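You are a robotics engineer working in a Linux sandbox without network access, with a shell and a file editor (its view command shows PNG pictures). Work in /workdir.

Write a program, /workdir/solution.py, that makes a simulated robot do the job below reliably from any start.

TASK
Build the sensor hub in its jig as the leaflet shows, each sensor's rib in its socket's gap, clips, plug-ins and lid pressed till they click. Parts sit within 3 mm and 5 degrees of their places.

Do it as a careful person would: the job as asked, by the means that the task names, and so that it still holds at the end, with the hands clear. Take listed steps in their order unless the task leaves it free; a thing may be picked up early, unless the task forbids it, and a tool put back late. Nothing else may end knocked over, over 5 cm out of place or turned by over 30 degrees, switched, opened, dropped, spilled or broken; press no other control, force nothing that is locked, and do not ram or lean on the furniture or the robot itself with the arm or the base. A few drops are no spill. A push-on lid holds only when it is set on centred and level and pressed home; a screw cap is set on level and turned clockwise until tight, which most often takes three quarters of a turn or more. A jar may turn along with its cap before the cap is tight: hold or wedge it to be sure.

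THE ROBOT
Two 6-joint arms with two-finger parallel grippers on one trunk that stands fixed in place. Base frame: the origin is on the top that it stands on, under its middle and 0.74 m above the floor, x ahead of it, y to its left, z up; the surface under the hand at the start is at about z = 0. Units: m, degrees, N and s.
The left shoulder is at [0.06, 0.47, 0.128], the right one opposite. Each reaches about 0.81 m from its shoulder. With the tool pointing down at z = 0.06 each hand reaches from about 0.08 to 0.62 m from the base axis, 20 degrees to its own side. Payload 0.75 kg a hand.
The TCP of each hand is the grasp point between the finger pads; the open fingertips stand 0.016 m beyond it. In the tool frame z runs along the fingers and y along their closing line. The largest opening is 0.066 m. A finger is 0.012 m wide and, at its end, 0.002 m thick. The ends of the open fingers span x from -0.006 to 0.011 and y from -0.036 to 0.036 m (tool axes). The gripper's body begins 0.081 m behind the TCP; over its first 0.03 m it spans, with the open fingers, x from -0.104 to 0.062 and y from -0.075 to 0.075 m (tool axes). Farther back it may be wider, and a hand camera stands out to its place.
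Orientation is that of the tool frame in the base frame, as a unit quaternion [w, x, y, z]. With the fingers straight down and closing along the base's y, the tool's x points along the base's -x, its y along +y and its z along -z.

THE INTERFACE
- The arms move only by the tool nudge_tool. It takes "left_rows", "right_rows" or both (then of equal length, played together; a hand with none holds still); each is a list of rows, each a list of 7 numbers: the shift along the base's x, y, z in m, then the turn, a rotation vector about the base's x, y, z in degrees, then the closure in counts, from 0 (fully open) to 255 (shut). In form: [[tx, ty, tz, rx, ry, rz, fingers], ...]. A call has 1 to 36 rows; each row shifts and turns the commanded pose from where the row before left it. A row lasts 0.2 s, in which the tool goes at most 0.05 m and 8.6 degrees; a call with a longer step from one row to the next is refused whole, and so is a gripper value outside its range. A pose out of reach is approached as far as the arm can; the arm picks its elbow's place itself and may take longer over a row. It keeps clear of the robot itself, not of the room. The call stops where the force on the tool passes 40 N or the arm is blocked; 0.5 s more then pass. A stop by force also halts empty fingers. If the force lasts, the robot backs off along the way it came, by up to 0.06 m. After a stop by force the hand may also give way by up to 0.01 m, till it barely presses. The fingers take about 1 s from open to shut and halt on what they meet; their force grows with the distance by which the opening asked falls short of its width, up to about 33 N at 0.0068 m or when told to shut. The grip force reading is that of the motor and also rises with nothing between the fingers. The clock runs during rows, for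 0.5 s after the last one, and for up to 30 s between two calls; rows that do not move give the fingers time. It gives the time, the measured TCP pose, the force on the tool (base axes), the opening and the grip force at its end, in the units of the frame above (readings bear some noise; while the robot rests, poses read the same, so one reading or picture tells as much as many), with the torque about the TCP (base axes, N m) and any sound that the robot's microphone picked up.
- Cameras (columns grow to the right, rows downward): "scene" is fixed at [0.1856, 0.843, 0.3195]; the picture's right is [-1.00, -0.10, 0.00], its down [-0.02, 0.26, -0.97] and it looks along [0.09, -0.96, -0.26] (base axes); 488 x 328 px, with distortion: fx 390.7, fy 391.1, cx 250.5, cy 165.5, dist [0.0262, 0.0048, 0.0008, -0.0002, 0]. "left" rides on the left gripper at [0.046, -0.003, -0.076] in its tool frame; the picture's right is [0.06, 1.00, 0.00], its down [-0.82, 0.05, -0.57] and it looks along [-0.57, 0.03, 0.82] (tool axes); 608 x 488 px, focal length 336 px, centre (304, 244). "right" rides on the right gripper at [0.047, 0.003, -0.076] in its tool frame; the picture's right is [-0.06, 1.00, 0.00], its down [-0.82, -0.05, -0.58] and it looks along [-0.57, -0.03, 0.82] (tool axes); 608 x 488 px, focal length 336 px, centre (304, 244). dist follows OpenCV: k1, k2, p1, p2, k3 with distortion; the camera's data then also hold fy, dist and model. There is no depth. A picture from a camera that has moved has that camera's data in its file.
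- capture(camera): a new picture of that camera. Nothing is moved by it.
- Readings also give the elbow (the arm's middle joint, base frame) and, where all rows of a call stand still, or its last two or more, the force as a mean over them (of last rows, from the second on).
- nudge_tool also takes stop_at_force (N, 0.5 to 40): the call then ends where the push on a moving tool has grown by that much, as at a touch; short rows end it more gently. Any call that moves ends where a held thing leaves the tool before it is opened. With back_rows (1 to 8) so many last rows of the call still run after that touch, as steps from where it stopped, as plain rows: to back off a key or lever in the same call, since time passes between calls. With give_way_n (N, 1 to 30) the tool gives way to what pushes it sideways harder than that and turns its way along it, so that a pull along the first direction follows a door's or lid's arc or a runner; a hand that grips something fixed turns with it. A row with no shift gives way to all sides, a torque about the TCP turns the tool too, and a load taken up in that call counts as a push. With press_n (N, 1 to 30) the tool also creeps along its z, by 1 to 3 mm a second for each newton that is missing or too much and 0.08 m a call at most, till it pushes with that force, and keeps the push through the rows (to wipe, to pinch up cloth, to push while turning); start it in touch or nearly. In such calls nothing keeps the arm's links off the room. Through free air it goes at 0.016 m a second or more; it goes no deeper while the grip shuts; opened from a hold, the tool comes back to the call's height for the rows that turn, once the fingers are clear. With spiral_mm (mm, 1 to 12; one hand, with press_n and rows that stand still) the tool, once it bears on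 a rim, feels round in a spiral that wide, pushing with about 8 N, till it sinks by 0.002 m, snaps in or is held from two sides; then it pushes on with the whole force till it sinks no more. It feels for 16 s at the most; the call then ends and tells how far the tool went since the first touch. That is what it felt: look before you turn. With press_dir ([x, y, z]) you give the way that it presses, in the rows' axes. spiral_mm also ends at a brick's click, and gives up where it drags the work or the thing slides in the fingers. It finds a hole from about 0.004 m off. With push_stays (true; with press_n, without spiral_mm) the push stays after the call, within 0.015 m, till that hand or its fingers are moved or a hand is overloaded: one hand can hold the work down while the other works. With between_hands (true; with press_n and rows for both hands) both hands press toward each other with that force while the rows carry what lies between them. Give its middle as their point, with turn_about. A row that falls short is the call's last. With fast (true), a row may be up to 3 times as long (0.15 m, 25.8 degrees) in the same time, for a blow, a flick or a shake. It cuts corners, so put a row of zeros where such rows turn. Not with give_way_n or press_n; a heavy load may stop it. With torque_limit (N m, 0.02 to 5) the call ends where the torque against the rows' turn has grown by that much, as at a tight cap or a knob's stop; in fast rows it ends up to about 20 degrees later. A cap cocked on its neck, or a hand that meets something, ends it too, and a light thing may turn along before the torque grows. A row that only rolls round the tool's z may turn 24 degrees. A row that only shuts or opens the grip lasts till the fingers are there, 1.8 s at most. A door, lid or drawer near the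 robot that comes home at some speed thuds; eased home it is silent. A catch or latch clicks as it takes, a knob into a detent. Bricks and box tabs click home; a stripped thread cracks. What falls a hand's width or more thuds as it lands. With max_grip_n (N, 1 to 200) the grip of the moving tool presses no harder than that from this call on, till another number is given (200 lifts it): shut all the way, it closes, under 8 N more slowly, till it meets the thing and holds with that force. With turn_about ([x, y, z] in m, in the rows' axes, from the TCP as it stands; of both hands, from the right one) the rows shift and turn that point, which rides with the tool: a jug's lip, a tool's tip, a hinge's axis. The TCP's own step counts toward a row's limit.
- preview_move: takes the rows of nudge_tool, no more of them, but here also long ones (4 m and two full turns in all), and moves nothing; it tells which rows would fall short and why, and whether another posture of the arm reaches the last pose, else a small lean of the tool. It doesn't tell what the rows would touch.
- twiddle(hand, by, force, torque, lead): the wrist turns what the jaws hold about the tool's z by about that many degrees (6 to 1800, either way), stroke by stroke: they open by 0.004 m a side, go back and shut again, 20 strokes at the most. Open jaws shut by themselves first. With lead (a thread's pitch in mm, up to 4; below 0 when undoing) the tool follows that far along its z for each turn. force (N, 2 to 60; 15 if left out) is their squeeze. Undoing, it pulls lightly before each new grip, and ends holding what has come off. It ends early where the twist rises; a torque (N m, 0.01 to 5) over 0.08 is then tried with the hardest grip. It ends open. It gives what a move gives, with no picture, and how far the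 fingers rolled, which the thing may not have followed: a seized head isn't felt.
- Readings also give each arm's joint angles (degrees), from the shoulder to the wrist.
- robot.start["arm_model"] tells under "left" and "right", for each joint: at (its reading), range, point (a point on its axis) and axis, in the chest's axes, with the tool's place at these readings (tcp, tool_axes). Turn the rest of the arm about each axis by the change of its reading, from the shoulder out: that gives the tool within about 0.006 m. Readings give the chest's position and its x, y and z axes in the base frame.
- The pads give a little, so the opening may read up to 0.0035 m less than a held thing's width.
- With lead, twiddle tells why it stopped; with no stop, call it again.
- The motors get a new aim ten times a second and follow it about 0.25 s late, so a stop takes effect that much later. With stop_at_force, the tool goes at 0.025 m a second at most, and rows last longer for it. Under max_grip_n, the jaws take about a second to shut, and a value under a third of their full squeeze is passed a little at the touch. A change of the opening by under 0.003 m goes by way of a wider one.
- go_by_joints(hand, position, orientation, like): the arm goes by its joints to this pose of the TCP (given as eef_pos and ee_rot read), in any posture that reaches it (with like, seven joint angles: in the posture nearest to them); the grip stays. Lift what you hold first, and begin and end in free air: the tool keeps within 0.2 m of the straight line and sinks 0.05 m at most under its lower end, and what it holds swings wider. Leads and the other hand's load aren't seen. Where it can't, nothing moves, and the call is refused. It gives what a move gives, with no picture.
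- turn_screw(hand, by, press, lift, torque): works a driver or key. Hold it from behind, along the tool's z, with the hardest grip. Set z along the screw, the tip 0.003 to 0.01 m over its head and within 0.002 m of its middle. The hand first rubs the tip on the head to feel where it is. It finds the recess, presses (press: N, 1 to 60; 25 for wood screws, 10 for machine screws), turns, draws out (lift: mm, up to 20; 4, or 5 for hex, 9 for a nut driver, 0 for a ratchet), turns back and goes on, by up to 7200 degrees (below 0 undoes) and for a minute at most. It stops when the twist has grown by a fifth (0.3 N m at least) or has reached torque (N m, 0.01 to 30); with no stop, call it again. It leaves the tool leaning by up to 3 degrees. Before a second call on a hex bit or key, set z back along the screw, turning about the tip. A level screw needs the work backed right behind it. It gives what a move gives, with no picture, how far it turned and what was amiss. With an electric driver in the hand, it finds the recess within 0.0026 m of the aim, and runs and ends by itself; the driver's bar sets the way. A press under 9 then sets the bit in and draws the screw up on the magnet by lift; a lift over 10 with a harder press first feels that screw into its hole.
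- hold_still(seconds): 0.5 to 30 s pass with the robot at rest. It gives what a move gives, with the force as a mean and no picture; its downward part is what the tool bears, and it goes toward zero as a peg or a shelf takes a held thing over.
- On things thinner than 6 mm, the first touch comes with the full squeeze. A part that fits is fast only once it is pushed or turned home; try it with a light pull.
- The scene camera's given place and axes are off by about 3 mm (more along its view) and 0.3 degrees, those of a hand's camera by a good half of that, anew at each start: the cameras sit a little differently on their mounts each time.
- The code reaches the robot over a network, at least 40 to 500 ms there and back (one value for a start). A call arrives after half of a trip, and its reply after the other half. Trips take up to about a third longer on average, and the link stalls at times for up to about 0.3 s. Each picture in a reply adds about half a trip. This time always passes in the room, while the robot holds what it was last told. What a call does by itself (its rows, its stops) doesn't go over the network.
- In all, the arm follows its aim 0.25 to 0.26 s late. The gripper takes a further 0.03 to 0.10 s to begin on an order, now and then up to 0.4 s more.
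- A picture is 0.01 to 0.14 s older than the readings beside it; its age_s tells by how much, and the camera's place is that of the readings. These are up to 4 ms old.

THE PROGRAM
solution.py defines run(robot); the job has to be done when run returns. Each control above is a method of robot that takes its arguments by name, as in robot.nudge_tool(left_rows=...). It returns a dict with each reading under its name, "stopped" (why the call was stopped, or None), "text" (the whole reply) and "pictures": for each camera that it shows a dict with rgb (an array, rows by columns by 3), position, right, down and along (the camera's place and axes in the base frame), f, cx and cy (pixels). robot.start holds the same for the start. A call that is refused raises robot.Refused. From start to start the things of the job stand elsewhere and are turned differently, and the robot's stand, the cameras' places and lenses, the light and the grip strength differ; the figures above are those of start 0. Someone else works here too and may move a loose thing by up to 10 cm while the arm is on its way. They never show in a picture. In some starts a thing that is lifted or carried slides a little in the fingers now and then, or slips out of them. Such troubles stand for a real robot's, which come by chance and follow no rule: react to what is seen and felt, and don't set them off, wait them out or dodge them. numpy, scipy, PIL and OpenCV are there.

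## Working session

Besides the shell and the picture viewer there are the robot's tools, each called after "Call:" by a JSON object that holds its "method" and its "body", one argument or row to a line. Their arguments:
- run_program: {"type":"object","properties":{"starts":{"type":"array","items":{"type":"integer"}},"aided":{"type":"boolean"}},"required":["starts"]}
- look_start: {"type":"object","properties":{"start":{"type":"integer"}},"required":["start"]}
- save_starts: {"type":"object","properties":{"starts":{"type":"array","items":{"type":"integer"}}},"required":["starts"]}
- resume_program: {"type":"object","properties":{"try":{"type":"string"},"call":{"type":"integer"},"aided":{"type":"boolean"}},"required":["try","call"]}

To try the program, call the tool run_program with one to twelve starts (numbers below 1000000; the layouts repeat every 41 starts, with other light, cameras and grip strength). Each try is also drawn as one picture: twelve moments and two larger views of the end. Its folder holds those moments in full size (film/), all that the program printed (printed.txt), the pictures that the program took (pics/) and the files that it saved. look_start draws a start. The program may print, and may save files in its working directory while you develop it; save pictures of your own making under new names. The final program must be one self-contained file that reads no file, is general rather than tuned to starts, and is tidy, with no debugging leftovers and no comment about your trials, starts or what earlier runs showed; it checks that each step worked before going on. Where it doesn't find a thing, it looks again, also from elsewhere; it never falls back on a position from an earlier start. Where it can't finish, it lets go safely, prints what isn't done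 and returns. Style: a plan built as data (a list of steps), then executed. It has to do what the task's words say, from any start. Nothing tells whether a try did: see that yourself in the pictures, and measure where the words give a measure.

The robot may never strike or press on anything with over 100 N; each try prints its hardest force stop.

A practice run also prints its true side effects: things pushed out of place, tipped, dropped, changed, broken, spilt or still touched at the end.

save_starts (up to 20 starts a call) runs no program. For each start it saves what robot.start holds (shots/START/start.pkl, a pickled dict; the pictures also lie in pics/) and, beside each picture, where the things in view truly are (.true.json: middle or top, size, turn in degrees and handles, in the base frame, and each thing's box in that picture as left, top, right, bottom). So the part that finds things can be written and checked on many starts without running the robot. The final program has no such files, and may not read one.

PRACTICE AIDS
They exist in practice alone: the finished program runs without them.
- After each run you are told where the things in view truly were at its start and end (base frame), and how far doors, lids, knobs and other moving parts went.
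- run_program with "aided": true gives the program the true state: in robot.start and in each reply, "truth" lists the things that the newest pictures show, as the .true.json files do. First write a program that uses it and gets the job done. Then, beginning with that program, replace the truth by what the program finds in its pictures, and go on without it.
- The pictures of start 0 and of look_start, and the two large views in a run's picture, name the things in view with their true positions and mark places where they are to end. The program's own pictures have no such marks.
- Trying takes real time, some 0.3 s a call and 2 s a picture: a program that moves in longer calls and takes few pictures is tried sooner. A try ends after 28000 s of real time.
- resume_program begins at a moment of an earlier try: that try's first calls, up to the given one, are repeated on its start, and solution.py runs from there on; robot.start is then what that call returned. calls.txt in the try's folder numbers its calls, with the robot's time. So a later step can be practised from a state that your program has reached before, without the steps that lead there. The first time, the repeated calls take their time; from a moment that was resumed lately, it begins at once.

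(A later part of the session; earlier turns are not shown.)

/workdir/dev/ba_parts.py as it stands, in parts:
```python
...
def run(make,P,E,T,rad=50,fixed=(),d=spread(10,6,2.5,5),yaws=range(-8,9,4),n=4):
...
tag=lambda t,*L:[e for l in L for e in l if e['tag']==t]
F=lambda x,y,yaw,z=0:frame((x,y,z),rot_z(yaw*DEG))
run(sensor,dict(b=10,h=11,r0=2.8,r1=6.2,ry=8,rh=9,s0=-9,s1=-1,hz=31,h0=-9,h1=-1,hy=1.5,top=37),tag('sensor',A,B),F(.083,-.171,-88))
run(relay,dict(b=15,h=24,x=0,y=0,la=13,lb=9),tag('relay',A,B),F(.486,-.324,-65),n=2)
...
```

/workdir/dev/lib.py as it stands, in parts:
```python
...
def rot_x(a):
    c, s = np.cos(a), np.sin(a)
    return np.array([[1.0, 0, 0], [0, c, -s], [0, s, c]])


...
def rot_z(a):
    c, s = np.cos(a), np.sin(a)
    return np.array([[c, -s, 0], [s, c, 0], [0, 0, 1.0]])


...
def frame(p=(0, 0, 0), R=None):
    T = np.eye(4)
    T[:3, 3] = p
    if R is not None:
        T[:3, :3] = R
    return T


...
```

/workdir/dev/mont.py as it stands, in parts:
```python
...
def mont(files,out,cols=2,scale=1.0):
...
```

View /workdir/v/a.png

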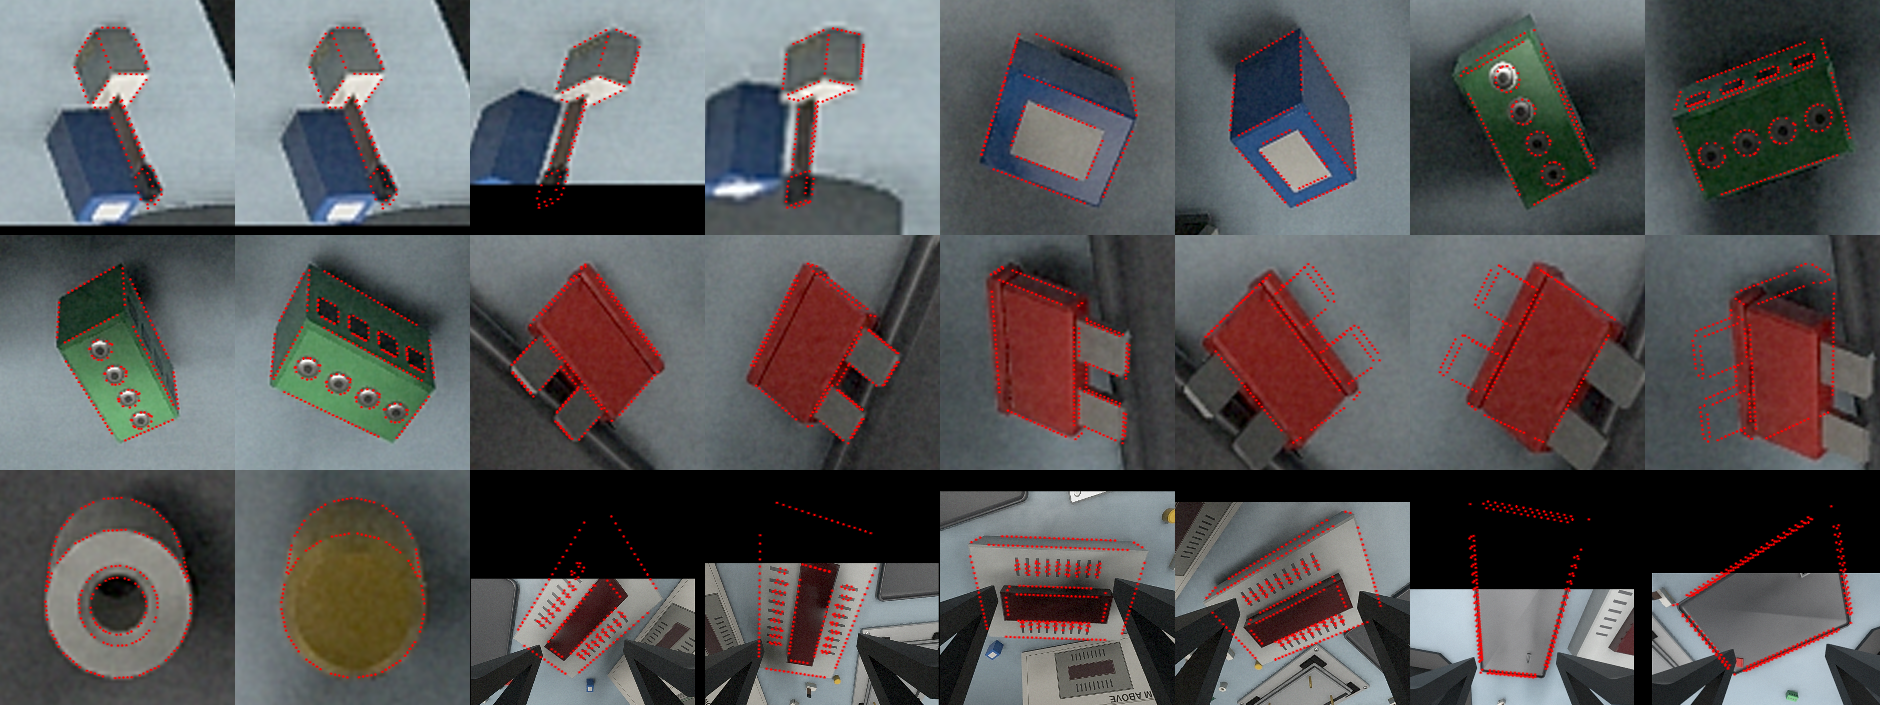

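```bash
cd /workdir/dev; python3 - <<'E'
s=open('ba_parts.py').read()
s=s[:s.index('run(sensor')]+'''
run(sensor,dict(b=10,h=12,r0=2.8,r1=6.2,ry=8,rh=9,s0=-9,s1=-1,hz=31,h0=-9,h1=-1,hy=1.5,top=37),tag('sensor',A,B),F(.268,-.489,0),n=8)
Tf=frame((.316,-.401,.008),rot_z(82*DEG)@rot_x(126*DEG))@frame((0,0,-.0095))
run(fuse,dict(a=18.5,b=4,z0=6.5,z1=17,cb=5,h=19,x=4.6,w=5.2,t=1.5),tag('fuse',Dd),frame((.382,-.064,.007),rot_z(63*DEG)@rot_x(116*DEG))@frame((0,0,-.0095)),n=2)
run(fuse,dict(a=18.5,b=4,z0=6.5,z1=17,cb=5,h=19,x=4.6,w=5.2,t=1.5),tag('fuse',Dd),frame((.382,-.064,.007),rot_z(63*DEG)@rot_x(-116*DEG))@frame((0,0,-.0095)),n=2)
run(relay,dict(b=15,h=24,x=0,y=0,la=13,lb=9),tag('relay',B),F(.486,-.324,-65),n=2)
run(block,dict(b=14,h=18,p=6,y=0,r=2,sh=.6,w=4,z0=9,z1=13,side=-1),tag('block',B),F(.039,-.213,20),fixed=['side'],n=2)
mont(ims,'/workdir/v/a.png',8)
'''
exec(s)
E
```

```text
sensor 12 12
scores [0.71 0.87 0.88 0.85 0.72 0.85 0.73 0.85 0.9  0.77 0.84 0.74]
b=9.90, h=12.52(±0.2), r0=3.11, r1=6.18, ry=7.63, rh=9.66(±0.2), s0=-9.32, s1=-0.44, hz=30.26(±0.4), h0=-8.83, h1=-0.83, hy=1.52, top=36.15(±0.4)
fuse 3 3
scores [0.67 0.72 0.81]
a=18.33, b=3.55, z0=6.75, z1=16.56(±0.5), cb=4.43(±0.2), h=18.98(±0.3), x=4.70, w=5.34, t=1.46
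fuse 3 3
scores [0.45 0.42 0.44]
a=19.15(±0.2), b=2.92(±0.3), z0=6.08(±0.2), z1=16.38(±0.5), cb=5.26(±0.6), h=18.88(±0.3), x=4.71, w=4.89(±0.2), t=1.45(±0.4)
relay 4 4
scores [0.78 0.8  0.93 0.91]
b=14.94, h=22.49(±0.2), x=0.08, y=0.05, la=12.61, lb=8.54
block 4 4
scores [0.92 0.83 0.82 0.88]
b=14.17, h=17.46(±0.2), p=5.80, y=-0.05, r=1.93, sh=1.25, w=3.78, z0=9.22(±0.2), z1=14.51(±0.2)
```

View /workdir/v/a.png

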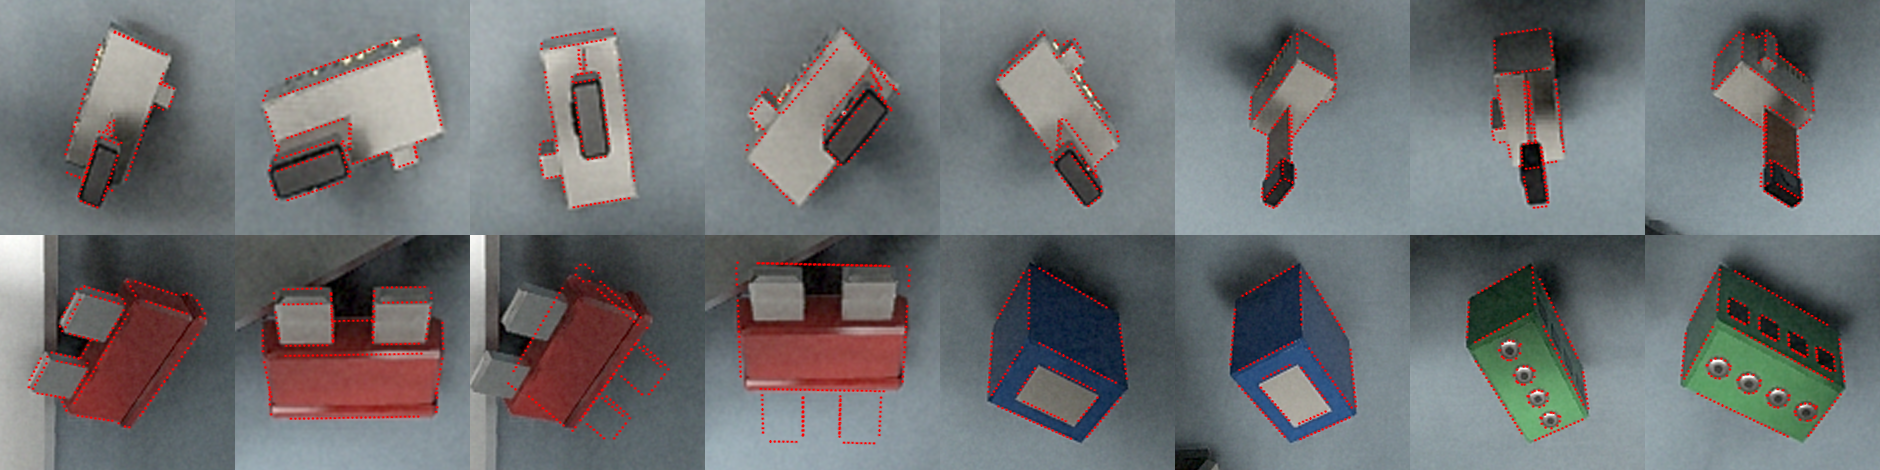

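```bash
cd /workdir; ls; ls src dev runs
```

```text
dev
pics
runs
shots
solution.py
src
start0
v
dev:
__pycache__
ba_board.py
ba_finger.py
ba_jig.py
ba_jig2.py
ba_parts.py
base0.py
base1.py
build.py
hand.py
hyst.py
kin.py
kin_data.pkl
kinfit.py
kinfit2.py
lib.py
mont.py
plot.py
rough.py
sheet.py
tools.py

runs:
002_start0
005_start0
006_start1
006_start2
007_start1
007_start14
007_start2
007_start3
007_start43

src:
00_head.py
10_solids.py
30_view.py
```

```bash
cd /workdir; cat src/00_head.py src/10_solids.py src/30_view.py
```

```text
"""Builds the sensor hub in its jig.

The leaflet's steps are held in PLAN.  Every part is found in the hand cameras' pictures by
fitting a solid model to its edges, is carried by whichever arm and grasp suit both its present
and its final pose (by way of a free spot on the bench where none does), is lined up by eye,
pushed home and checked before the next step begins.
"""
import itertools
from collections import namedtuple

import cv2
import numpy as np
from scipy.spatial.transform import Rotation

cv2.setNumThreads(1)

MM = 1e-3
DEG = np.pi / 180
UP = np.array([0.0, 0.0, 1.0])


# ---------------------------------------------------------------------------- geometry

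def rot_x(a):
    c, s = np.cos(a), np.sin(a)
    return np.array([[1.0, 0, 0], [0, c, -s], [0, s, c]])


def rot_y(a):
    c, s = np.cos(a), np.sin(a)
    return np.array([[c, 0, s], [0, 1.0, 0], [-s, 0, c]])


def rot_z(a):
    c, s = np.cos(a), np.sin(a)
    return np.array([[c, -s, 0], [s, c, 0], [0, 0, 1.0]])


def from_rotvec(v):
    return cv2.Rodrigues(np.asarray(v, float))[0]


def to_rotvec(R):
    return Rotation.from_matrix(R).as_rotvec()


def frame(p=(0, 0, 0), R=None):
    T = np.eye(4)
    T[:3, 3] = p
    if R is not None:
        T[:3, :3] = R
    return T


def inverse(T):
    return frame(-T[:3, :3].T @ T[:3, 3], T[:3, :3].T)


def carry(T, points):
    return np.asarray(points) @ T[:3, :3].T + T[:3, 3]


def shifted(T, by):
    return frame(T[:3, 3] + by, T[:3, :3])


def nudged(T, twist):
    """T shifted by twist[:3] and turned about its own origin by twist[3:], both in outer axes."""
    return frame(T[:3, 3] + twist[:3], from_rotvec(twist[3:]) @ T[:3, :3])


def twist_between(A, B):
    """The twist that nudges A onto B."""
    return np.r_[B[:3, 3] - A[:3, 3], to_rotvec(B[:3, :3] @ A[:3, :3].T)]


def norm(v):
    return np.linalg.norm(v, axis=-1)


def unit(v):
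    v = np.asarray(v, float)
    return v / np.maximum(norm(v), 1e-12)[..., None]


def wrap(a):
    return (a + np.pi) % (2 * np.pi) - np.pi


def heading(v):
    return np.arctan2(v[1], v[0])


def tilt_of(T):
    return np.arccos(np.clip(T[2, 2], -1, 1))


def spread(xy, z, tilt, yaw):
    """Standard deviations of a twist, given in mm and degrees."""
    return np.array([xy * MM, xy * MM, z * MM, tilt * DEG, tilt * DEG, yaw * DEG])
# ---------------------------------------------------------------------------- solid models

PAINT = {
    'bench': (0.60, 0.71, 0.80), 'white': (0.92, 0.92, 0.90), 'black': (0.14, 0.14, 0.15),
    'alloy': (0.80, 0.80, 0.80), 'grey': (0.62, 0.63, 0.64), 'brass': (0.62, 0.50, 0.22),
    'pcb': (0.16, 0.36, 0.25), 'gold': (0.85, 0.75, 0.42), 'beige': (0.78, 0.74, 0.64),
    'green': (0.22, 0.58, 0.30), 'blue': (0.18, 0.33, 0.68), 'yellow': (0.92, 0.70, 0.15),
    'red': (0.78, 0.17, 0.15), 'maroon': (0.32, 0.10, 0.13), 'brown': (0.42, 0.27, 0.18),
    'lid': (0.78, 0.79, 0.78), 'dark': (0.30, 0.30, 0.31),
}

Solid = namedtuple('Solid', 'corners normals offsets edges paint')


def prism(low, high, z0, z1, paint, rounded=False):
    """A convex solid between two anticlockwise outlines, all in mm.

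    An edge is (corner, corner, face, face, whether it shows only on the outline).
    """
    n = len(low)
    corners = np.r_[np.c_[low, np.full(n, z0)], np.c_[high, np.full(n, z1)]] * MM
    sides = unit(np.cross(np.roll(corners[:n], -1, 0) - corners[:n], corners[n:] - corners[:n]))
    normals = np.r_[sides, [-UP, UP]]
    offsets = np.r_[(sides * corners[:n]).sum(1), -z0 * MM, z1 * MM]
    edges = []
    for i in range(n):
        j = (i + 1) % n
        edges += [(i, j, i, n, 0), (n + i, n + j, i, n + 1, 0), (j, n + j, i, j, rounded)]
    return Solid(corners, normals, offsets, np.array(edges, int), paint)


def box(xs, ys, zs, paint):
    (x0, x1), (y0, y1) = sorted(xs), sorted(ys)
    outline = [(x0, y0), (x1, y0), (x1, y1), (x0, y1)]
    return prism(outline, outline, *zs, paint)


def slab(centre, size, zs, paint):
    (x, y), (a, b) = centre, np.array(size) / 2
    return box((x - a, x + a), (y - b, y + b), zs, paint)


def disc(centre, radius, zs, paint, top_radius=None, sides=16):
    a = np.arange(sides) * 2 * np.pi / sides
    ring = np.c_[np.cos(a), np.sin(a)] * (1 + (np.pi / sides) ** 2 / 3)
    return prism(centre + radius * ring, centre + (top_radius or radius) * ring, *zs, paint, True)


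def walls(centre, size, thick, zs, paint, gap=None):
    """Four walls round a rectangle; the front one may have a gap between two x offsets."""
    (x, y), (a, b) = centre, np.array(size) / 2
    front = [(-a, gap[0]), (gap[1], a)] if gap else [(-a, a)]
    return ([box((x + u, x + v), (y - b, y - b + thick), zs, paint) for u, v in front]
            + [box((x - a, x + a), (y + b - thick, y + b), zs, paint)]
            + [box((x + s * a, x + s * (a - thick)), (y - b + thick, y + b - thick), zs, paint) for s in (-1, 1)])


def placed(solids, T):
    out = []
    for s in solids:
        normals = s.normals @ T[:3, :3].T
        out.append(s._replace(corners=carry(T, s.corners), normals=normals, offsets=s.offsets + normals @ T[:3, 3]))
    return out


Outline = namedtuple('Outline', 'points tangents faces edge along')


class Shape:
    """A union of convex solids that can be ray-traced and tells which of its edges show."""

    def __init__(self, solids):
        self.solids = solids
        self.first = np.cumsum([0] + [len(s.normals) for s in solids])
        self.normals = np.concatenate([s.normals for s in solids] + [[UP]])
        self.paints = np.array([s.paint for s in solids for _ in s.normals] + ['bench'])
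        self.colours = np.log([PAINT[p] for p in self.paints])
        self.ends = np.concatenate([s.corners[s.edges[:, :2]] for s in solids])
        self.sides = np.concatenate([s.edges[:, 2:4] + k for s, k in zip(solids, self.first)])
        self.rounded = np.concatenate([s.edges[:, 4] for s in solids]) > 0
        self.middles = np.array([s.corners.mean(0) for s in solids])
        self.radii = np.array([norm(s.corners - m).max() for s, m in zip(solids, self.middles)])
        self.corners = np.concatenate([s.corners for s in solids])
        self.low, self.high = self.corners.min(0), self.corners.max(0)
        self.middle = (self.low + self.high) / 2
        self.radius = norm(self.corners - self.middle).max()

    def trace(self, eye, rays):
        """Distance to, and index of, the first face on each unit ray (inf and -1 for none)."""
        depth, face = np.full(len(rays), np.inf), np.full(len(rays), -1)
        to = self.middles - eye
        near = (to @ rays.T) ** 2 >= ((to * to).sum(1) - self.radii ** 2)[:, None]
        for k in np.flatnonzero(near.any(1)):
            s, i = self.solids[k], np.flatnonzero(near[k])
            slope = s.normals @ rays[i].T + 1e-15
            t = (s.offsets - s.normals @ eye)[:, None] / slope
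            entries = np.where(slope < 0, t, -np.inf)
            enter = entries.max(0)
            hit = (enter < np.where(slope > 0, t, np.inf).min(0)) & (enter < depth[i]) & (enter > 0)
            depth[i[hit]] = enter[hit]
            face[i[hit]] = entries[:, hit].argmax(0) + self.first[k]
        return depth, face

    def outline(self, eye, pitch, aside):
        """Points on the edges seen from eye, an angle of pitch apart, with the faces either side."""
        a, b = self.ends[:, 0], self.ends[:, 1]
        front = np.einsum('ijk,ik->ij', self.normals[self.sides], eye - a) > 0
        shown = np.flatnonzero(np.where(self.rounded, front[:, 0] ^ front[:, 1], front.any(1)))
        length = norm(unit(a[shown] - eye) - unit(b[shown] - eye)) / pitch
        total = np.cumsum(length)
        marks = np.arange(0.5, total[-1])
        k = np.searchsorted(total, marks)
        edge, along = shown[k], 0.1 + 0.8 * (total[k] - marks) / length[k]
        points = a[edge] + along[:, None] * (b - a)[edge]
        tangents, rays = unit(b - a)[edge], unit(points - eye)
        across = unit(np.cross(rays, tangents)) * aside
        depth, face = self.trace(eye, np.r_[rays, unit(rays - across), unit(rays + across)])
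        n = len(points)
        faces = face[n:].reshape(2, n).T
        alike = ((self.paints[faces[:, 0]] == self.paints[faces[:, 1]])
                 & ((self.normals[faces[:, 0]] * self.normals[faces[:, 1]]).sum(1) > 0.6))
        keep = (depth[:n] > norm(points - eye) - 0.3 * MM) & ~alike
        return Outline(points[keep], tangents[keep], faces[keep], edge[keep], along[keep])

    def shades(self, up):
        """Log colour of each face under light from above; the last is the background's."""
        return self.colours + np.log(0.68 + 0.32 * np.r_[self.normals[:-1] @ up, 1])[:, None]
# ---------------------------------------------------------------------------- pictures

# Rows: brightness, red against blue, green against magenta.  Hue counts for more, as shadows spare it.
TONES = np.array([[1 / 3, 1 / 3, 1 / 3], [0.9, 0, -0.9], [-0.5, 1, -0.5]], np.float32)

# One finger's outline as its hand's camera sees it (tool axes, mm, y from its pad outward).
FINGER_OUTLINE = np.array([(7, -0.6, 16.8), (-6, -0.6, 16.8), (-22, 1.5, -55), (-22, 90, -55), (24, 90, -50),
                           (25.5, 8, -50), (18.5, 10, -29), (7, 2.5, 16.8)]) * MM


class View:
    """A hand camera's picture with the best known pose of that camera."""

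    def __init__(self, picture, pose, mount=None, opening=0.066):
        self.rgb = picture['rgb']
        self.f = picture['f']
        self.centre = np.array([picture['cx'], picture['cy']]) - 0.5
        self.pose = pose
        self.smooth = cv2.GaussianBlur(self.rgb.astype(np.float32), (0, 0), 0.7) + 8
        self.clear = np.ones(self.rgb.shape[:2], np.uint8)
        self.clear[[0, 1, -2, -1]] = self.clear[:, [0, 1, -2, -1]] = 0
        self.layers = {}
        if mount is not None:
            for side in (-1, 1):
                finger = (FINGER_OUTLINE + (0, opening / 2, 0)) * (1, side, 1)
                pixels = self.project(carry(pose @ inverse(mount), finger))
                cv2.fillPoly(self.clear, [np.round(pixels).astype(np.int32)], 0)

    @property
    def eye(self):
        return self.pose[:3, 3]

    def project(self, points):
        local = (points - self.eye) @ self.pose[:3, :3]
        return self.f * local[..., :2] / np.maximum(local[..., 2:], 1e-3) + self.centre

    def rays(self, pixels):
        flat = (np.asarray(pixels, float) - self.centre) / self.f
        return unit(np.concatenate([flat, np.ones_like(flat[..., :1])], -1)) @ self.pose[:3, :3].T

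    def on_level(self, pixels, z):
        rays = self.rays(pixels)
        return self.eye + rays * (z - self.eye[2]) / np.minimum(rays[..., 2:], -1e-3)

    def shows(self, pixels):
        h, w = self.clear.shape
        u, v = np.clip(np.round(pixels), 0, (w - 1, h - 1)).astype(int).T
        return self.clear[v, u].T > 0

    def tones(self, blur):
        if blur not in self.layers:
            self.layers[blur] = cv2.transform(np.log(cv2.GaussianBlur(self.smooth, (0, 0), blur)), TONES)
        return self.layers[blur]


def sample(image, pixels):
    """The image at an n x m array of pixel positions."""
    return cv2.remap(image, np.ascontiguousarray(pixels, np.float32), None, cv2.INTER_LINEAR,
                     borderMode=cv2.BORDER_REPLICATE)


class Edges:
    """The edges that a shape at about the pose T shows in one view."""

    def __init__(self, view, shape, T, pitch, ground=None, cover=None):
        self.view = view
        outline = shape.outline(carry(inverse(T), view.eye), pitch / view.f, 1.3 / view.f)
        points = carry(T, outline.points)
        keep = view.shows(view.project(points))
        if cover is not None:
            keep &= cover.trace(view.eye, unit(points - view.eye))[0] > norm(points - view.eye) - 0.5 * MM
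        self.outline = Outline(*(column[keep] for column in outline))
        tones = shape.shades(T[2, :3]) @ TONES.T
        if ground is not None:
            tones[-1] = ground
        self.contrast = unit(tones[self.outline.faces[:, 1]] - tones[self.outline.faces[:, 0]])

    def __len__(self):
        return len(self.contrast)

    def project(self, T):
        """Pixels, and unit normals in the picture, of the edge points."""
        points = carry(T, self.outline.points)
        pixels = self.view.project(points)
        along = unit(self.view.project(points + 1e-4 * self.outline.tangents @ T[:3, :3].T) - pixels)
        return pixels, along[:, ::-1] * (-1, 1)

    def match(self, T, reach):
        """Finds the likeliest picture edge within reach pixels of each model edge point."""
        pixels, self.normals = self.project(T)
        steps = np.arange(-np.ceil(reach) - 2, np.ceil(reach) + 2.1)
        line = pixels[:, None] + steps[:, None] * self.normals[:, None]
        along = (self.normals[:, ::-1] * (1, -1))[:, None]
        profile = sum(sample(self.view.smooth, line + k * along) for k in (-1.5, 0, 1.5))
        slope = ((profile[:, 2:] - profile[:, :-2]) / (2 * profile.mean(1, keepdims=True))) @ TONES.T
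        agreed = np.einsum('ntc,nc->nt', slope, self.contrast)
        strength = 0.5 * (norm(slope) + agreed)
        before, here, after = strength[:, :-2], strength[:, 1:-1], strength[:, 2:]
        steps = steps[2:-2]
        merit = np.where((here > before) & (here >= after), np.sqrt(np.abs(here)), 0) * np.exp(-(steps / reach) ** 2)
        pick = np.arange(len(pixels)), merit.argmax(1)
        a, b, c = before[pick], here[pick], after[pick]
        offset = steps[pick[1]] + np.clip(0.5 * (a - c) / np.minimum(a - 2 * b + c, -1e-9), -0.5, 0.5)
        self.found = pixels + offset[:, None] * self.normals
        self.seen = self.view.shows(pixels) & self.view.shows(self.found)
        self.weight = np.clip((b - 0.008) / 0.03, 0, 1) * (merit[pick] > 0) * self.seen

    def misses(self, T):
        """Pixels from each model edge to its match, and their derivative by a twist of T."""
        R = self.view.pose[:3, :3]
        arms = self.outline.points @ T[:3, :3].T
        local = (arms + T[:3, 3] - self.view.eye) @ R
        flat = local[:, :2] / local[:, 2:]
        miss = ((self.found - self.view.centre - self.view.f * flat) * self.normals).sum(1)
        push = np.c_[self.normals, -(self.normals * flat).sum(1)] @ R.T * (self.view.f / local[:, 2:])
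        return miss, np.c_[push, np.cross(arms, push)]


Fit = namedtuple('Fit', 'pose score count information')


def fit(views, shape, T, doubt, reaches=(6, 3, 2), pitch=4, prior=None, **scene):
    """Refines the pose T of a shape on the edges of the views; doubt is the prior's spread."""
    prior = T if prior is None else prior
    stiffness = np.diag(doubt ** -2.0)
    information, score, count = np.zeros((6, 6)), 0.0, 0
    for reach in reaches:
        sets = [e for e in (Edges(view, shape, T, pitch, **scene) for view in views) if len(e) > 5]
        if not sets:
            return Fit(T, 0.0, 0, np.zeros((6, 6)))
        for _ in range(2):
            for edges in sets:
                edges.match(T, reach)
            trust = np.concatenate([edges.weight for edges in sets])
            for scale in (0.6, 0.4, 0.3):
                miss, slope = (np.concatenate(x) for x in zip(*(edges.misses(T) for edges in sets)))
                weight = trust / (1 + (miss / (scale * reach)) ** 2) ** 2
                information = (slope.T * weight) @ slope
                pull = slope.T @ (weight * miss) + stiffness @ twist_between(T, prior)
                T = nudged(T, np.linalg.solve(information + stiffness, pull))
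        count = sum(edges.seen.sum() for edges in sets)
        score = (trust * np.exp(-0.5 * miss ** 2)).sum() / max(count, 1)
    return Fit(T, score, count, information)


def slide(view, shape, T, radius, blur, points=160, **scene):
    """The best shift of the shape across the picture, within radius pixels: (score, pixels)."""
    size = view.f * shape.radius / norm(carry(T, shape.middle) - view.eye)
    edges = Edges(view, shape, T, max(2.0, 8 * size / points), **scene)
    if len(edges) < 8:
        return -1.0, np.zeros(2)
    pixels, normals = edges.project(T)
    some = slice(None, None, 1 + len(edges) // (2 * points))
    steps = np.arange(-int(radius / blur), int(radius / blur) + 1) * blur
    shifts = np.stack(np.meshgrid(steps, steps), -1).reshape(-1, 2).astype(np.float32)
    tones = view.tones(0.7 * blur)
    before, after = (sample(tones, (pixels + k * blur * normals)[some, None].astype(np.float32) + shifts)
                     for k in (-0.7, 0.7))
    agreed = ((after - before) @ edges.contrast[some, :, None].astype(np.float32))[..., 0]
    score = (agreed / (np.abs(agreed) + 0.15)).mean(0)
    return float(score.max()), shifts[score.argmax()].astype(float)
```

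```bash
cd /workdir; cat dev/kin.py dev/kinfit.py dev/kinfit2.py dev/base1.py
```

```text
import numpy as np
from scipy.spatial.transform import Rotation as Rot
L1,L2,L3=0.30594,0.30,0.1997
def rz(a): c,s=np.cos(a),np.sin(a); return np.array([[c,-s,0],[s,c,0],[0,0,1.]])
def ry(a): c,s=np.cos(a),np.sin(a); return np.array([[c,0,s],[0,1.,0],[-s,0,c]])
def rx(a): c,s=np.cos(a),np.sin(a); return np.array([[1.,0,0],[0,c,-s],[0,s,c]])
SH={'left':np.array([.06,.47,.128]),'right':np.array([.06,-.47,.128])}
def fk(h,q):
    R=rz(q[0])@ry(q[1]); p=SH[h]+L1*R[:,2]
    R=R@ry(q[2]); p=p+L2*R[:,2]
    R=R@rz(q[3])@ry(q[4])@rz(q[5]); return p+L3*R[:,2],R
def ik(h,p,R):
    w=p-L3*R[:,2]-SH[h]; d=np.linalg.norm(w)
    c=(d*d-L1*L1-L2*L2)/(2*L1*L2)
    if abs(c)>1: return None
    q2=np.arccos(c); q0=np.arctan2(w[1],w[0])
    q1=np.arctan2(np.hypot(w[0],w[1]),w[2])-np.arctan2(L2*np.sin(q2),L1+L2*c)
    M=(rz(q0)@ry(q1+q2)).T@R
    return np.array([q0,q1,q2,np.arctan2(M[1,2],M[0,2]),np.arccos(M[2,2]),np.arctan2(M[2,1],-M[2,0])])
if __name__=='__main__':
    import pickle
    for s in range(6):
        d=pickle.load(open(f'/workdir/shots/{s}/start.pkl','rb'))
        for h in SH:
            q=d[h+'_ee_rot']; R=Rot.from_quat(q[1:]+q[:1]).as_matrix()
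            m=d['arm_model'][h]; P=np.array(m['point'])
            c=d['pictures'][h]; Rc=np.array([c['right'],c['down'],c['along']]).T
            print(h,np.degrees(ik(h,np.array(d[h+'_eef_pos']),R)).round(2),m['at'],np.linalg.norm([P[3]-P[1],P[5]-P[3],m['tcp']-P[5]],axis=1).round(4), (R.T@(c['position']-d[h+'_eef_pos'])).round(4), Rot.from_matrix(R.T@Rc).as_euler('zyx',degrees=True).round(1))
from tools import *
import kin
from scipy.optimize import least_squares
D=pickle.load(open('kin_data.pkl','rb'))
def chain(h,q):
    R1=rot_z(q[0]); R2=R1@rot_y(q[1]); e=kin.SH[h]+kin.L1*R2[:,2]; R3=R2@rot_y(q[2]); w=e+kin.L2*R3[:,2]; R4=R3@rot_z(q[3]); R6=R4@rot_y(q[4])@rot_z(q[5])
    return np.array([kin.SH[h],kin.SH[h],e,w,w,w]),np.array([UP,R1[:,1],R1[:,1],R3[:,2],R4[:,1],R6[:,2]]),frame(w+kin.L3*R6[:,2],R6)
def grav(h,q):
    P,A,T=chain(h,q); ms=[(.8,(P[1]+P[2])/2,1),(.75,(P[2]+P[3])/2,2),(.8,carry(T,[-.005,0,-.12]),5)]
    return np.array([sum(m*9.8*A[j]@np.cross(c-P[j],-UP) for m,c,k in ms if k>=j) for j in range(6)])
if __name__=='__main__':
 for s in (3,43,14):
  for h in ('left','right'):
    d=[x for x in D if x[:2]==(s,h)]
    X0=np.mean([inverse(toolpose(x[4],h))@x[5] for x in d],0)
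    Fs=[x[5]@inverse(X0) for x in d]; Q=[kin.ik(h,F[:3,3],F[:3,:3]) for F in Fs]; G=[grav(h,q) for q in Q]
    tr=np.array([x[2]=='jig' for x in d]); True_=[x[6]@inverse(X0) for x in d]
    def res(x,mode):
        return np.array([tw(twist_between(chain(h,q+x[:6]*DEG+(x[12:18]*g*DEG if mode else 0)+(x[18:24]*np.tanh(g/.02)*DEG if mode>1 else 0))[2]@frame(x[6:9]*MM,from_rotvec(x[9:12]*DEG)),T)) for q,g,T in zip(Q,G,True_)])
    print(s,h,'raw',np.sqrt((res(np.zeros(24),0)[tr]**2).mean(0)))
    for mode in (0,1,2):
        r=least_squares(lambda x:np.r_[(res(x,mode)[tr]*[1,1,1,3,3,3]).ravel(),x/np.r_[[5]*9,[.2]*3,[5]*12]],np.zeros(24),loss='soft_l1')
        e=res(r.x,mode); print('  ',mode,np.sqrt((e[tr]**2).mean(0)),'fine sd',e[~tr].std(0),*(r.x.reshape(4,6) if mode==2 else []))
from kinfit import *
def skew(v): return np.array([[0,-v[2],v[1]],[v[2],0,-v[0]],[-v[1],v[0],0]])
def design(h,q):
    P,A,T=chain(h,q); p=T[:3,3]; R=T[:3,:3]; g=grav(h,q)
    J=np.r_[np.cross(A,p-P).T*DEG/MM,A.T]
    Z=np.zeros((3,3))
    return np.c_[J,np.r_[R,Z],np.r_[Z,R],J*g,np.r_[np.eye(3),Z],np.r_[-skew(p-P[0])*DEG/MM,np.eye(3)],J*np.tanh(g/.02),J*np.sin(q),J*np.cos(q)]
for s in (3,43,14):
  for h in ('left','right'):
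    d=[x for x in D if x[:3]==(s,h,'jig')]
    X0=np.mean([inverse(toolpose(x[4],h))@x[5] for x in d],0)
    Fs=[x[5]@inverse(X0) for x in d]; Q=np.array([kin.ik(h,F[:3,3],F[:3,:3]) for F in Fs])
    Y=np.array([tw(twist_between(F,x[6]@inverse(X0))) for F,x in zip(Fs,d)]); A=np.array([design(h,q) for q in Q]); print(s,h)
    for n in (12,18,24,30,42):
        w=np.ones(len(Y)); S=np.array([.3,.3,.3,.07,.07,.07]); pr=np.r_[[3]*9,[1]*3,[1]*6,[3]*3,[1]*3,[1]*18][:n]
        for it in range(10):
            B=(A[:,:,:n]/S[:,None]*w[:,None,None]).reshape(-1,n); y=(Y/S*w[:,None]).ravel()
            x=np.linalg.solve(B.T@B+np.diag(pr**-2.),B.T@y); e=Y-A[:,:,:n]@x; w=1/np.sqrt(1+((e/S)**2).mean(1)/2)
        print('  ',n,'med',np.median(abs(e),0),'n>1.2mm',(norm(e[:,:3])>1.2).sum(),*(x.reshape(-1,6) if n==24 else []))
import sys; sys.path.insert(0,'/workdir/dev')
import numpy as np, cv2, os, pickle, time, json
from kin import *
D=np.radians
def quat(q): return Rot.from_quat([q[1],q[2],q[3],q[0]]).as_matrix()
DOWN=np.diag([-1.,1,-1])
START=int(os.getcwd().split('start')[-1].split('_')[0]) if 'start' in os.getcwd() else 0
LOG=open('log.txt','w')
def log(*a): print(*a,file=LOG,flush=True)
def things(s=None):
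    return json.load(open(f'/workdir/shots/{START%41 if s is None else s}/pics/000_left.true.json'))['things']
class Bot:
    def __init__(s,robot):
        s.r=robot; s.last=robot.start; s.g={'left':0,'right':0}; s.log=[]; s.moves=[]
        s.cmd={h:s.pose(h) for h in ('left','right')}
    def pose(s,h): return np.array(s.last[h+'_eef_pos']),quat(s.last[h+'_ee_rot'])
    def rows(s,h,p,R,step=0.03,rstep=8,extra=0):
        p0,R0=s.cmd[h]; d=np.array(p)-p0; rv=Rot.from_matrix(R@R0.T).as_rotvec(degrees=True)
        n=int(max(1,np.ceil(np.linalg.norm(d)/step),np.ceil(np.linalg.norm(rv)/rstep)))
        return [[*(d/n),*(rv/n),s.g[h]]]*n+[[0]*6+[s.g[h]]]*extra
    def go(s,h,p,R,step=0.03,extra=1,**k):
        p=np.array(p,float)
        if ik(h,p,R) is None or ik(h,p,R)[2]<D(8) or abs(ik(h,p,R)[5])>D(168) or ik(h,p,R)[4]>D(122): log('unreachable',h,p); return None
        rows=[[float(v) for v in r] for r in s.rows(h,p,R,step,extra=extra)]
        t=time.time()
        for i in range(0,len(rows),36):
            s.last=s.r.nudge_tool(**{h+'_rows':rows[i:i+36]},**k)
        s.cmd[h]=(p,R)
        pm,Rm=s.pose(h); s.moves.append((h,p,R,s.last))
        log(h,'t',s.last['time_s'],'to',np.round(p,4),'err mm',np.round((pm-p)*1e3,1),'deg',Rot.from_matrix(Rm@R.T).as_rotvec(degrees=True).round(1),'F',s.last[h+'_ft_force'],s.last[h+'_opening'],s.last['stopped'],'real',round(time.time()-t,2),len(rows))
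        return s.last
    def cap(s,c,tag=''):
        t=time.time(); r=s.r.capture(camera=c); s.log.append(dict(tag=tag,cam=c,pic=r['pictures'][c],state={k:v for k,v in s.last.items() if k not in('pictures','text')},truth=r.get('truth'))); log('cap',len(s.log)-1,tag,round(time.time()-t,2),time.strftime('%X')); return r
    def save(s,name='log.pkl'): pickle.dump(s.log,open(name,'wb')); pickle.dump(s.moves,open('moves.pkl','wb'))
    def az(s,h,p): d=np.array(p)-SH[h]; return np.arctan2(d[1],d[0])
    def orbit(s,h,c,tag,yaws,z,back=0.0,lean=0):
        a=s.az(h,c)
        s.go(h,[*s.cmd[h][0][:2],max(0.13,s.cmd[h][0][2])],s.cmd[h][1])
        first=True
        for y in yaws:
            R=rz(a+D(y))@ry(-D(lean))@DOWN; p=np.array([c[0],c[1],z])+back*R[:,0]
            if first:
                s.go(h,[p[0],p[1],max(z,0.13)],rz(a)@DOWN); s.go(h,[p[0],p[1],max(z,0.13)],R); first=False
            if s.go(h,p,R,extra=2): s.cap(h,tag)
def coords(h,p,R):
    d=np.array(p)-SH[h]; a=np.arctan2(d[1],d[0]); M=rz(-a)@R; z=-M[:,2]; ax=np.cross([0,0,1],z); n=np.linalg.norm(ax)
    lv=ax/max(n,1e-9)*np.arctan2(n,z[2]); N=Rot.from_rotvec(-lv).as_matrix()@M@DOWN
    return np.array([a,np.hypot(d[0],d[1]),p[2],lv[0],lv[1],np.arctan2(N[1,0],N[0,0])])
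def uncoords(h,c):
    return np.array([SH[h][0]+c[1]*np.cos(c[0]),SH[h][1]+c[1]*np.sin(c[0]),c[2]]), rz(c[0])@Rot.from_rotvec([c[3],c[4],0]).as_matrix()@rz(c[5])@DOWN
def ok(h,p,R):
    q=ik(h,np.array(p,float),R); return q is not None and q[2]>D(12) and abs(q[5])<D(165) and D(15)<q[4]<D(121)
def sweep(s,h,pts,extra=2,step=.035,**k):
    rows=[]; p0,R0=s.cmd[h]
    for p,R in pts:
        a,b=coords(h,p0,R0),coords(h,p,R); d=abs(a-b)
        n=int(np.ceil(max(1,(d[0]*max(a[1],b[1])+d[1]+d[2])/step,(d[0]+d[3]+d[4]+d[5])/D(8))))
        for t in np.arange(1,n+1)/n:
            p1,R1=uncoords(h,a+t*(b-a))
            if not ok(h,p1,R1) and t==1 or ik(h,p1,R1) is None: log('unreachable',h,p); return None
            rows.append([float(v) for v in [*(p1-p0),*Rot.from_matrix(R1@R0.T).as_rotvec(degrees=True),s.g[h]]]); p0,R0=p1,R1
    rows+=[[0]*6+[s.g[h]]]*extra
    for i in range(0,len(rows),36):
        s.last=s.r.nudge_tool(**{h+'_rows':rows[i:i+36]},**k)
    s.cmd[h]=(p0,R0); pm,Rm=s.pose(h); s.moves.append((h,p0,R0,s.last))
    log(h,'t',s.last['time_s'],'to',np.round(p0,4),'err mm',np.round((pm-p0)*1e3,1),'deg',Rot.from_matrix(Rm@R0.T).as_rotvec(degrees=True).round(1),'F',s.last[h+'_ft_force'],s.last[h+'_opening'],s.last['stopped'],len(rows))
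    return s.last
Bot.sweep=sweep
def hop(s,h,p,R,z=0.11):
    p0,R0=s.cmd[h]
    return s.sweep(h,[([p0[0],p0[1],max(z,p0[2])],R0),([p[0],p[1],max(z,p[2])],R),(p,R)])
Bot.hop=hop
def ring(s,h,c,tag,yaws,z,back,lean=0,zs=0.1):
    for y in yaws:
        Rz=rz(s.az(h,c)+D(y)); R=Rz@ry(-D(lean))@DOWN
        if s.hop(h,np.array([c[0],c[1],z])-back*Rz[:,0],R,zs): s.cap(h,tag); zs=z
Bot.ring=ring
```

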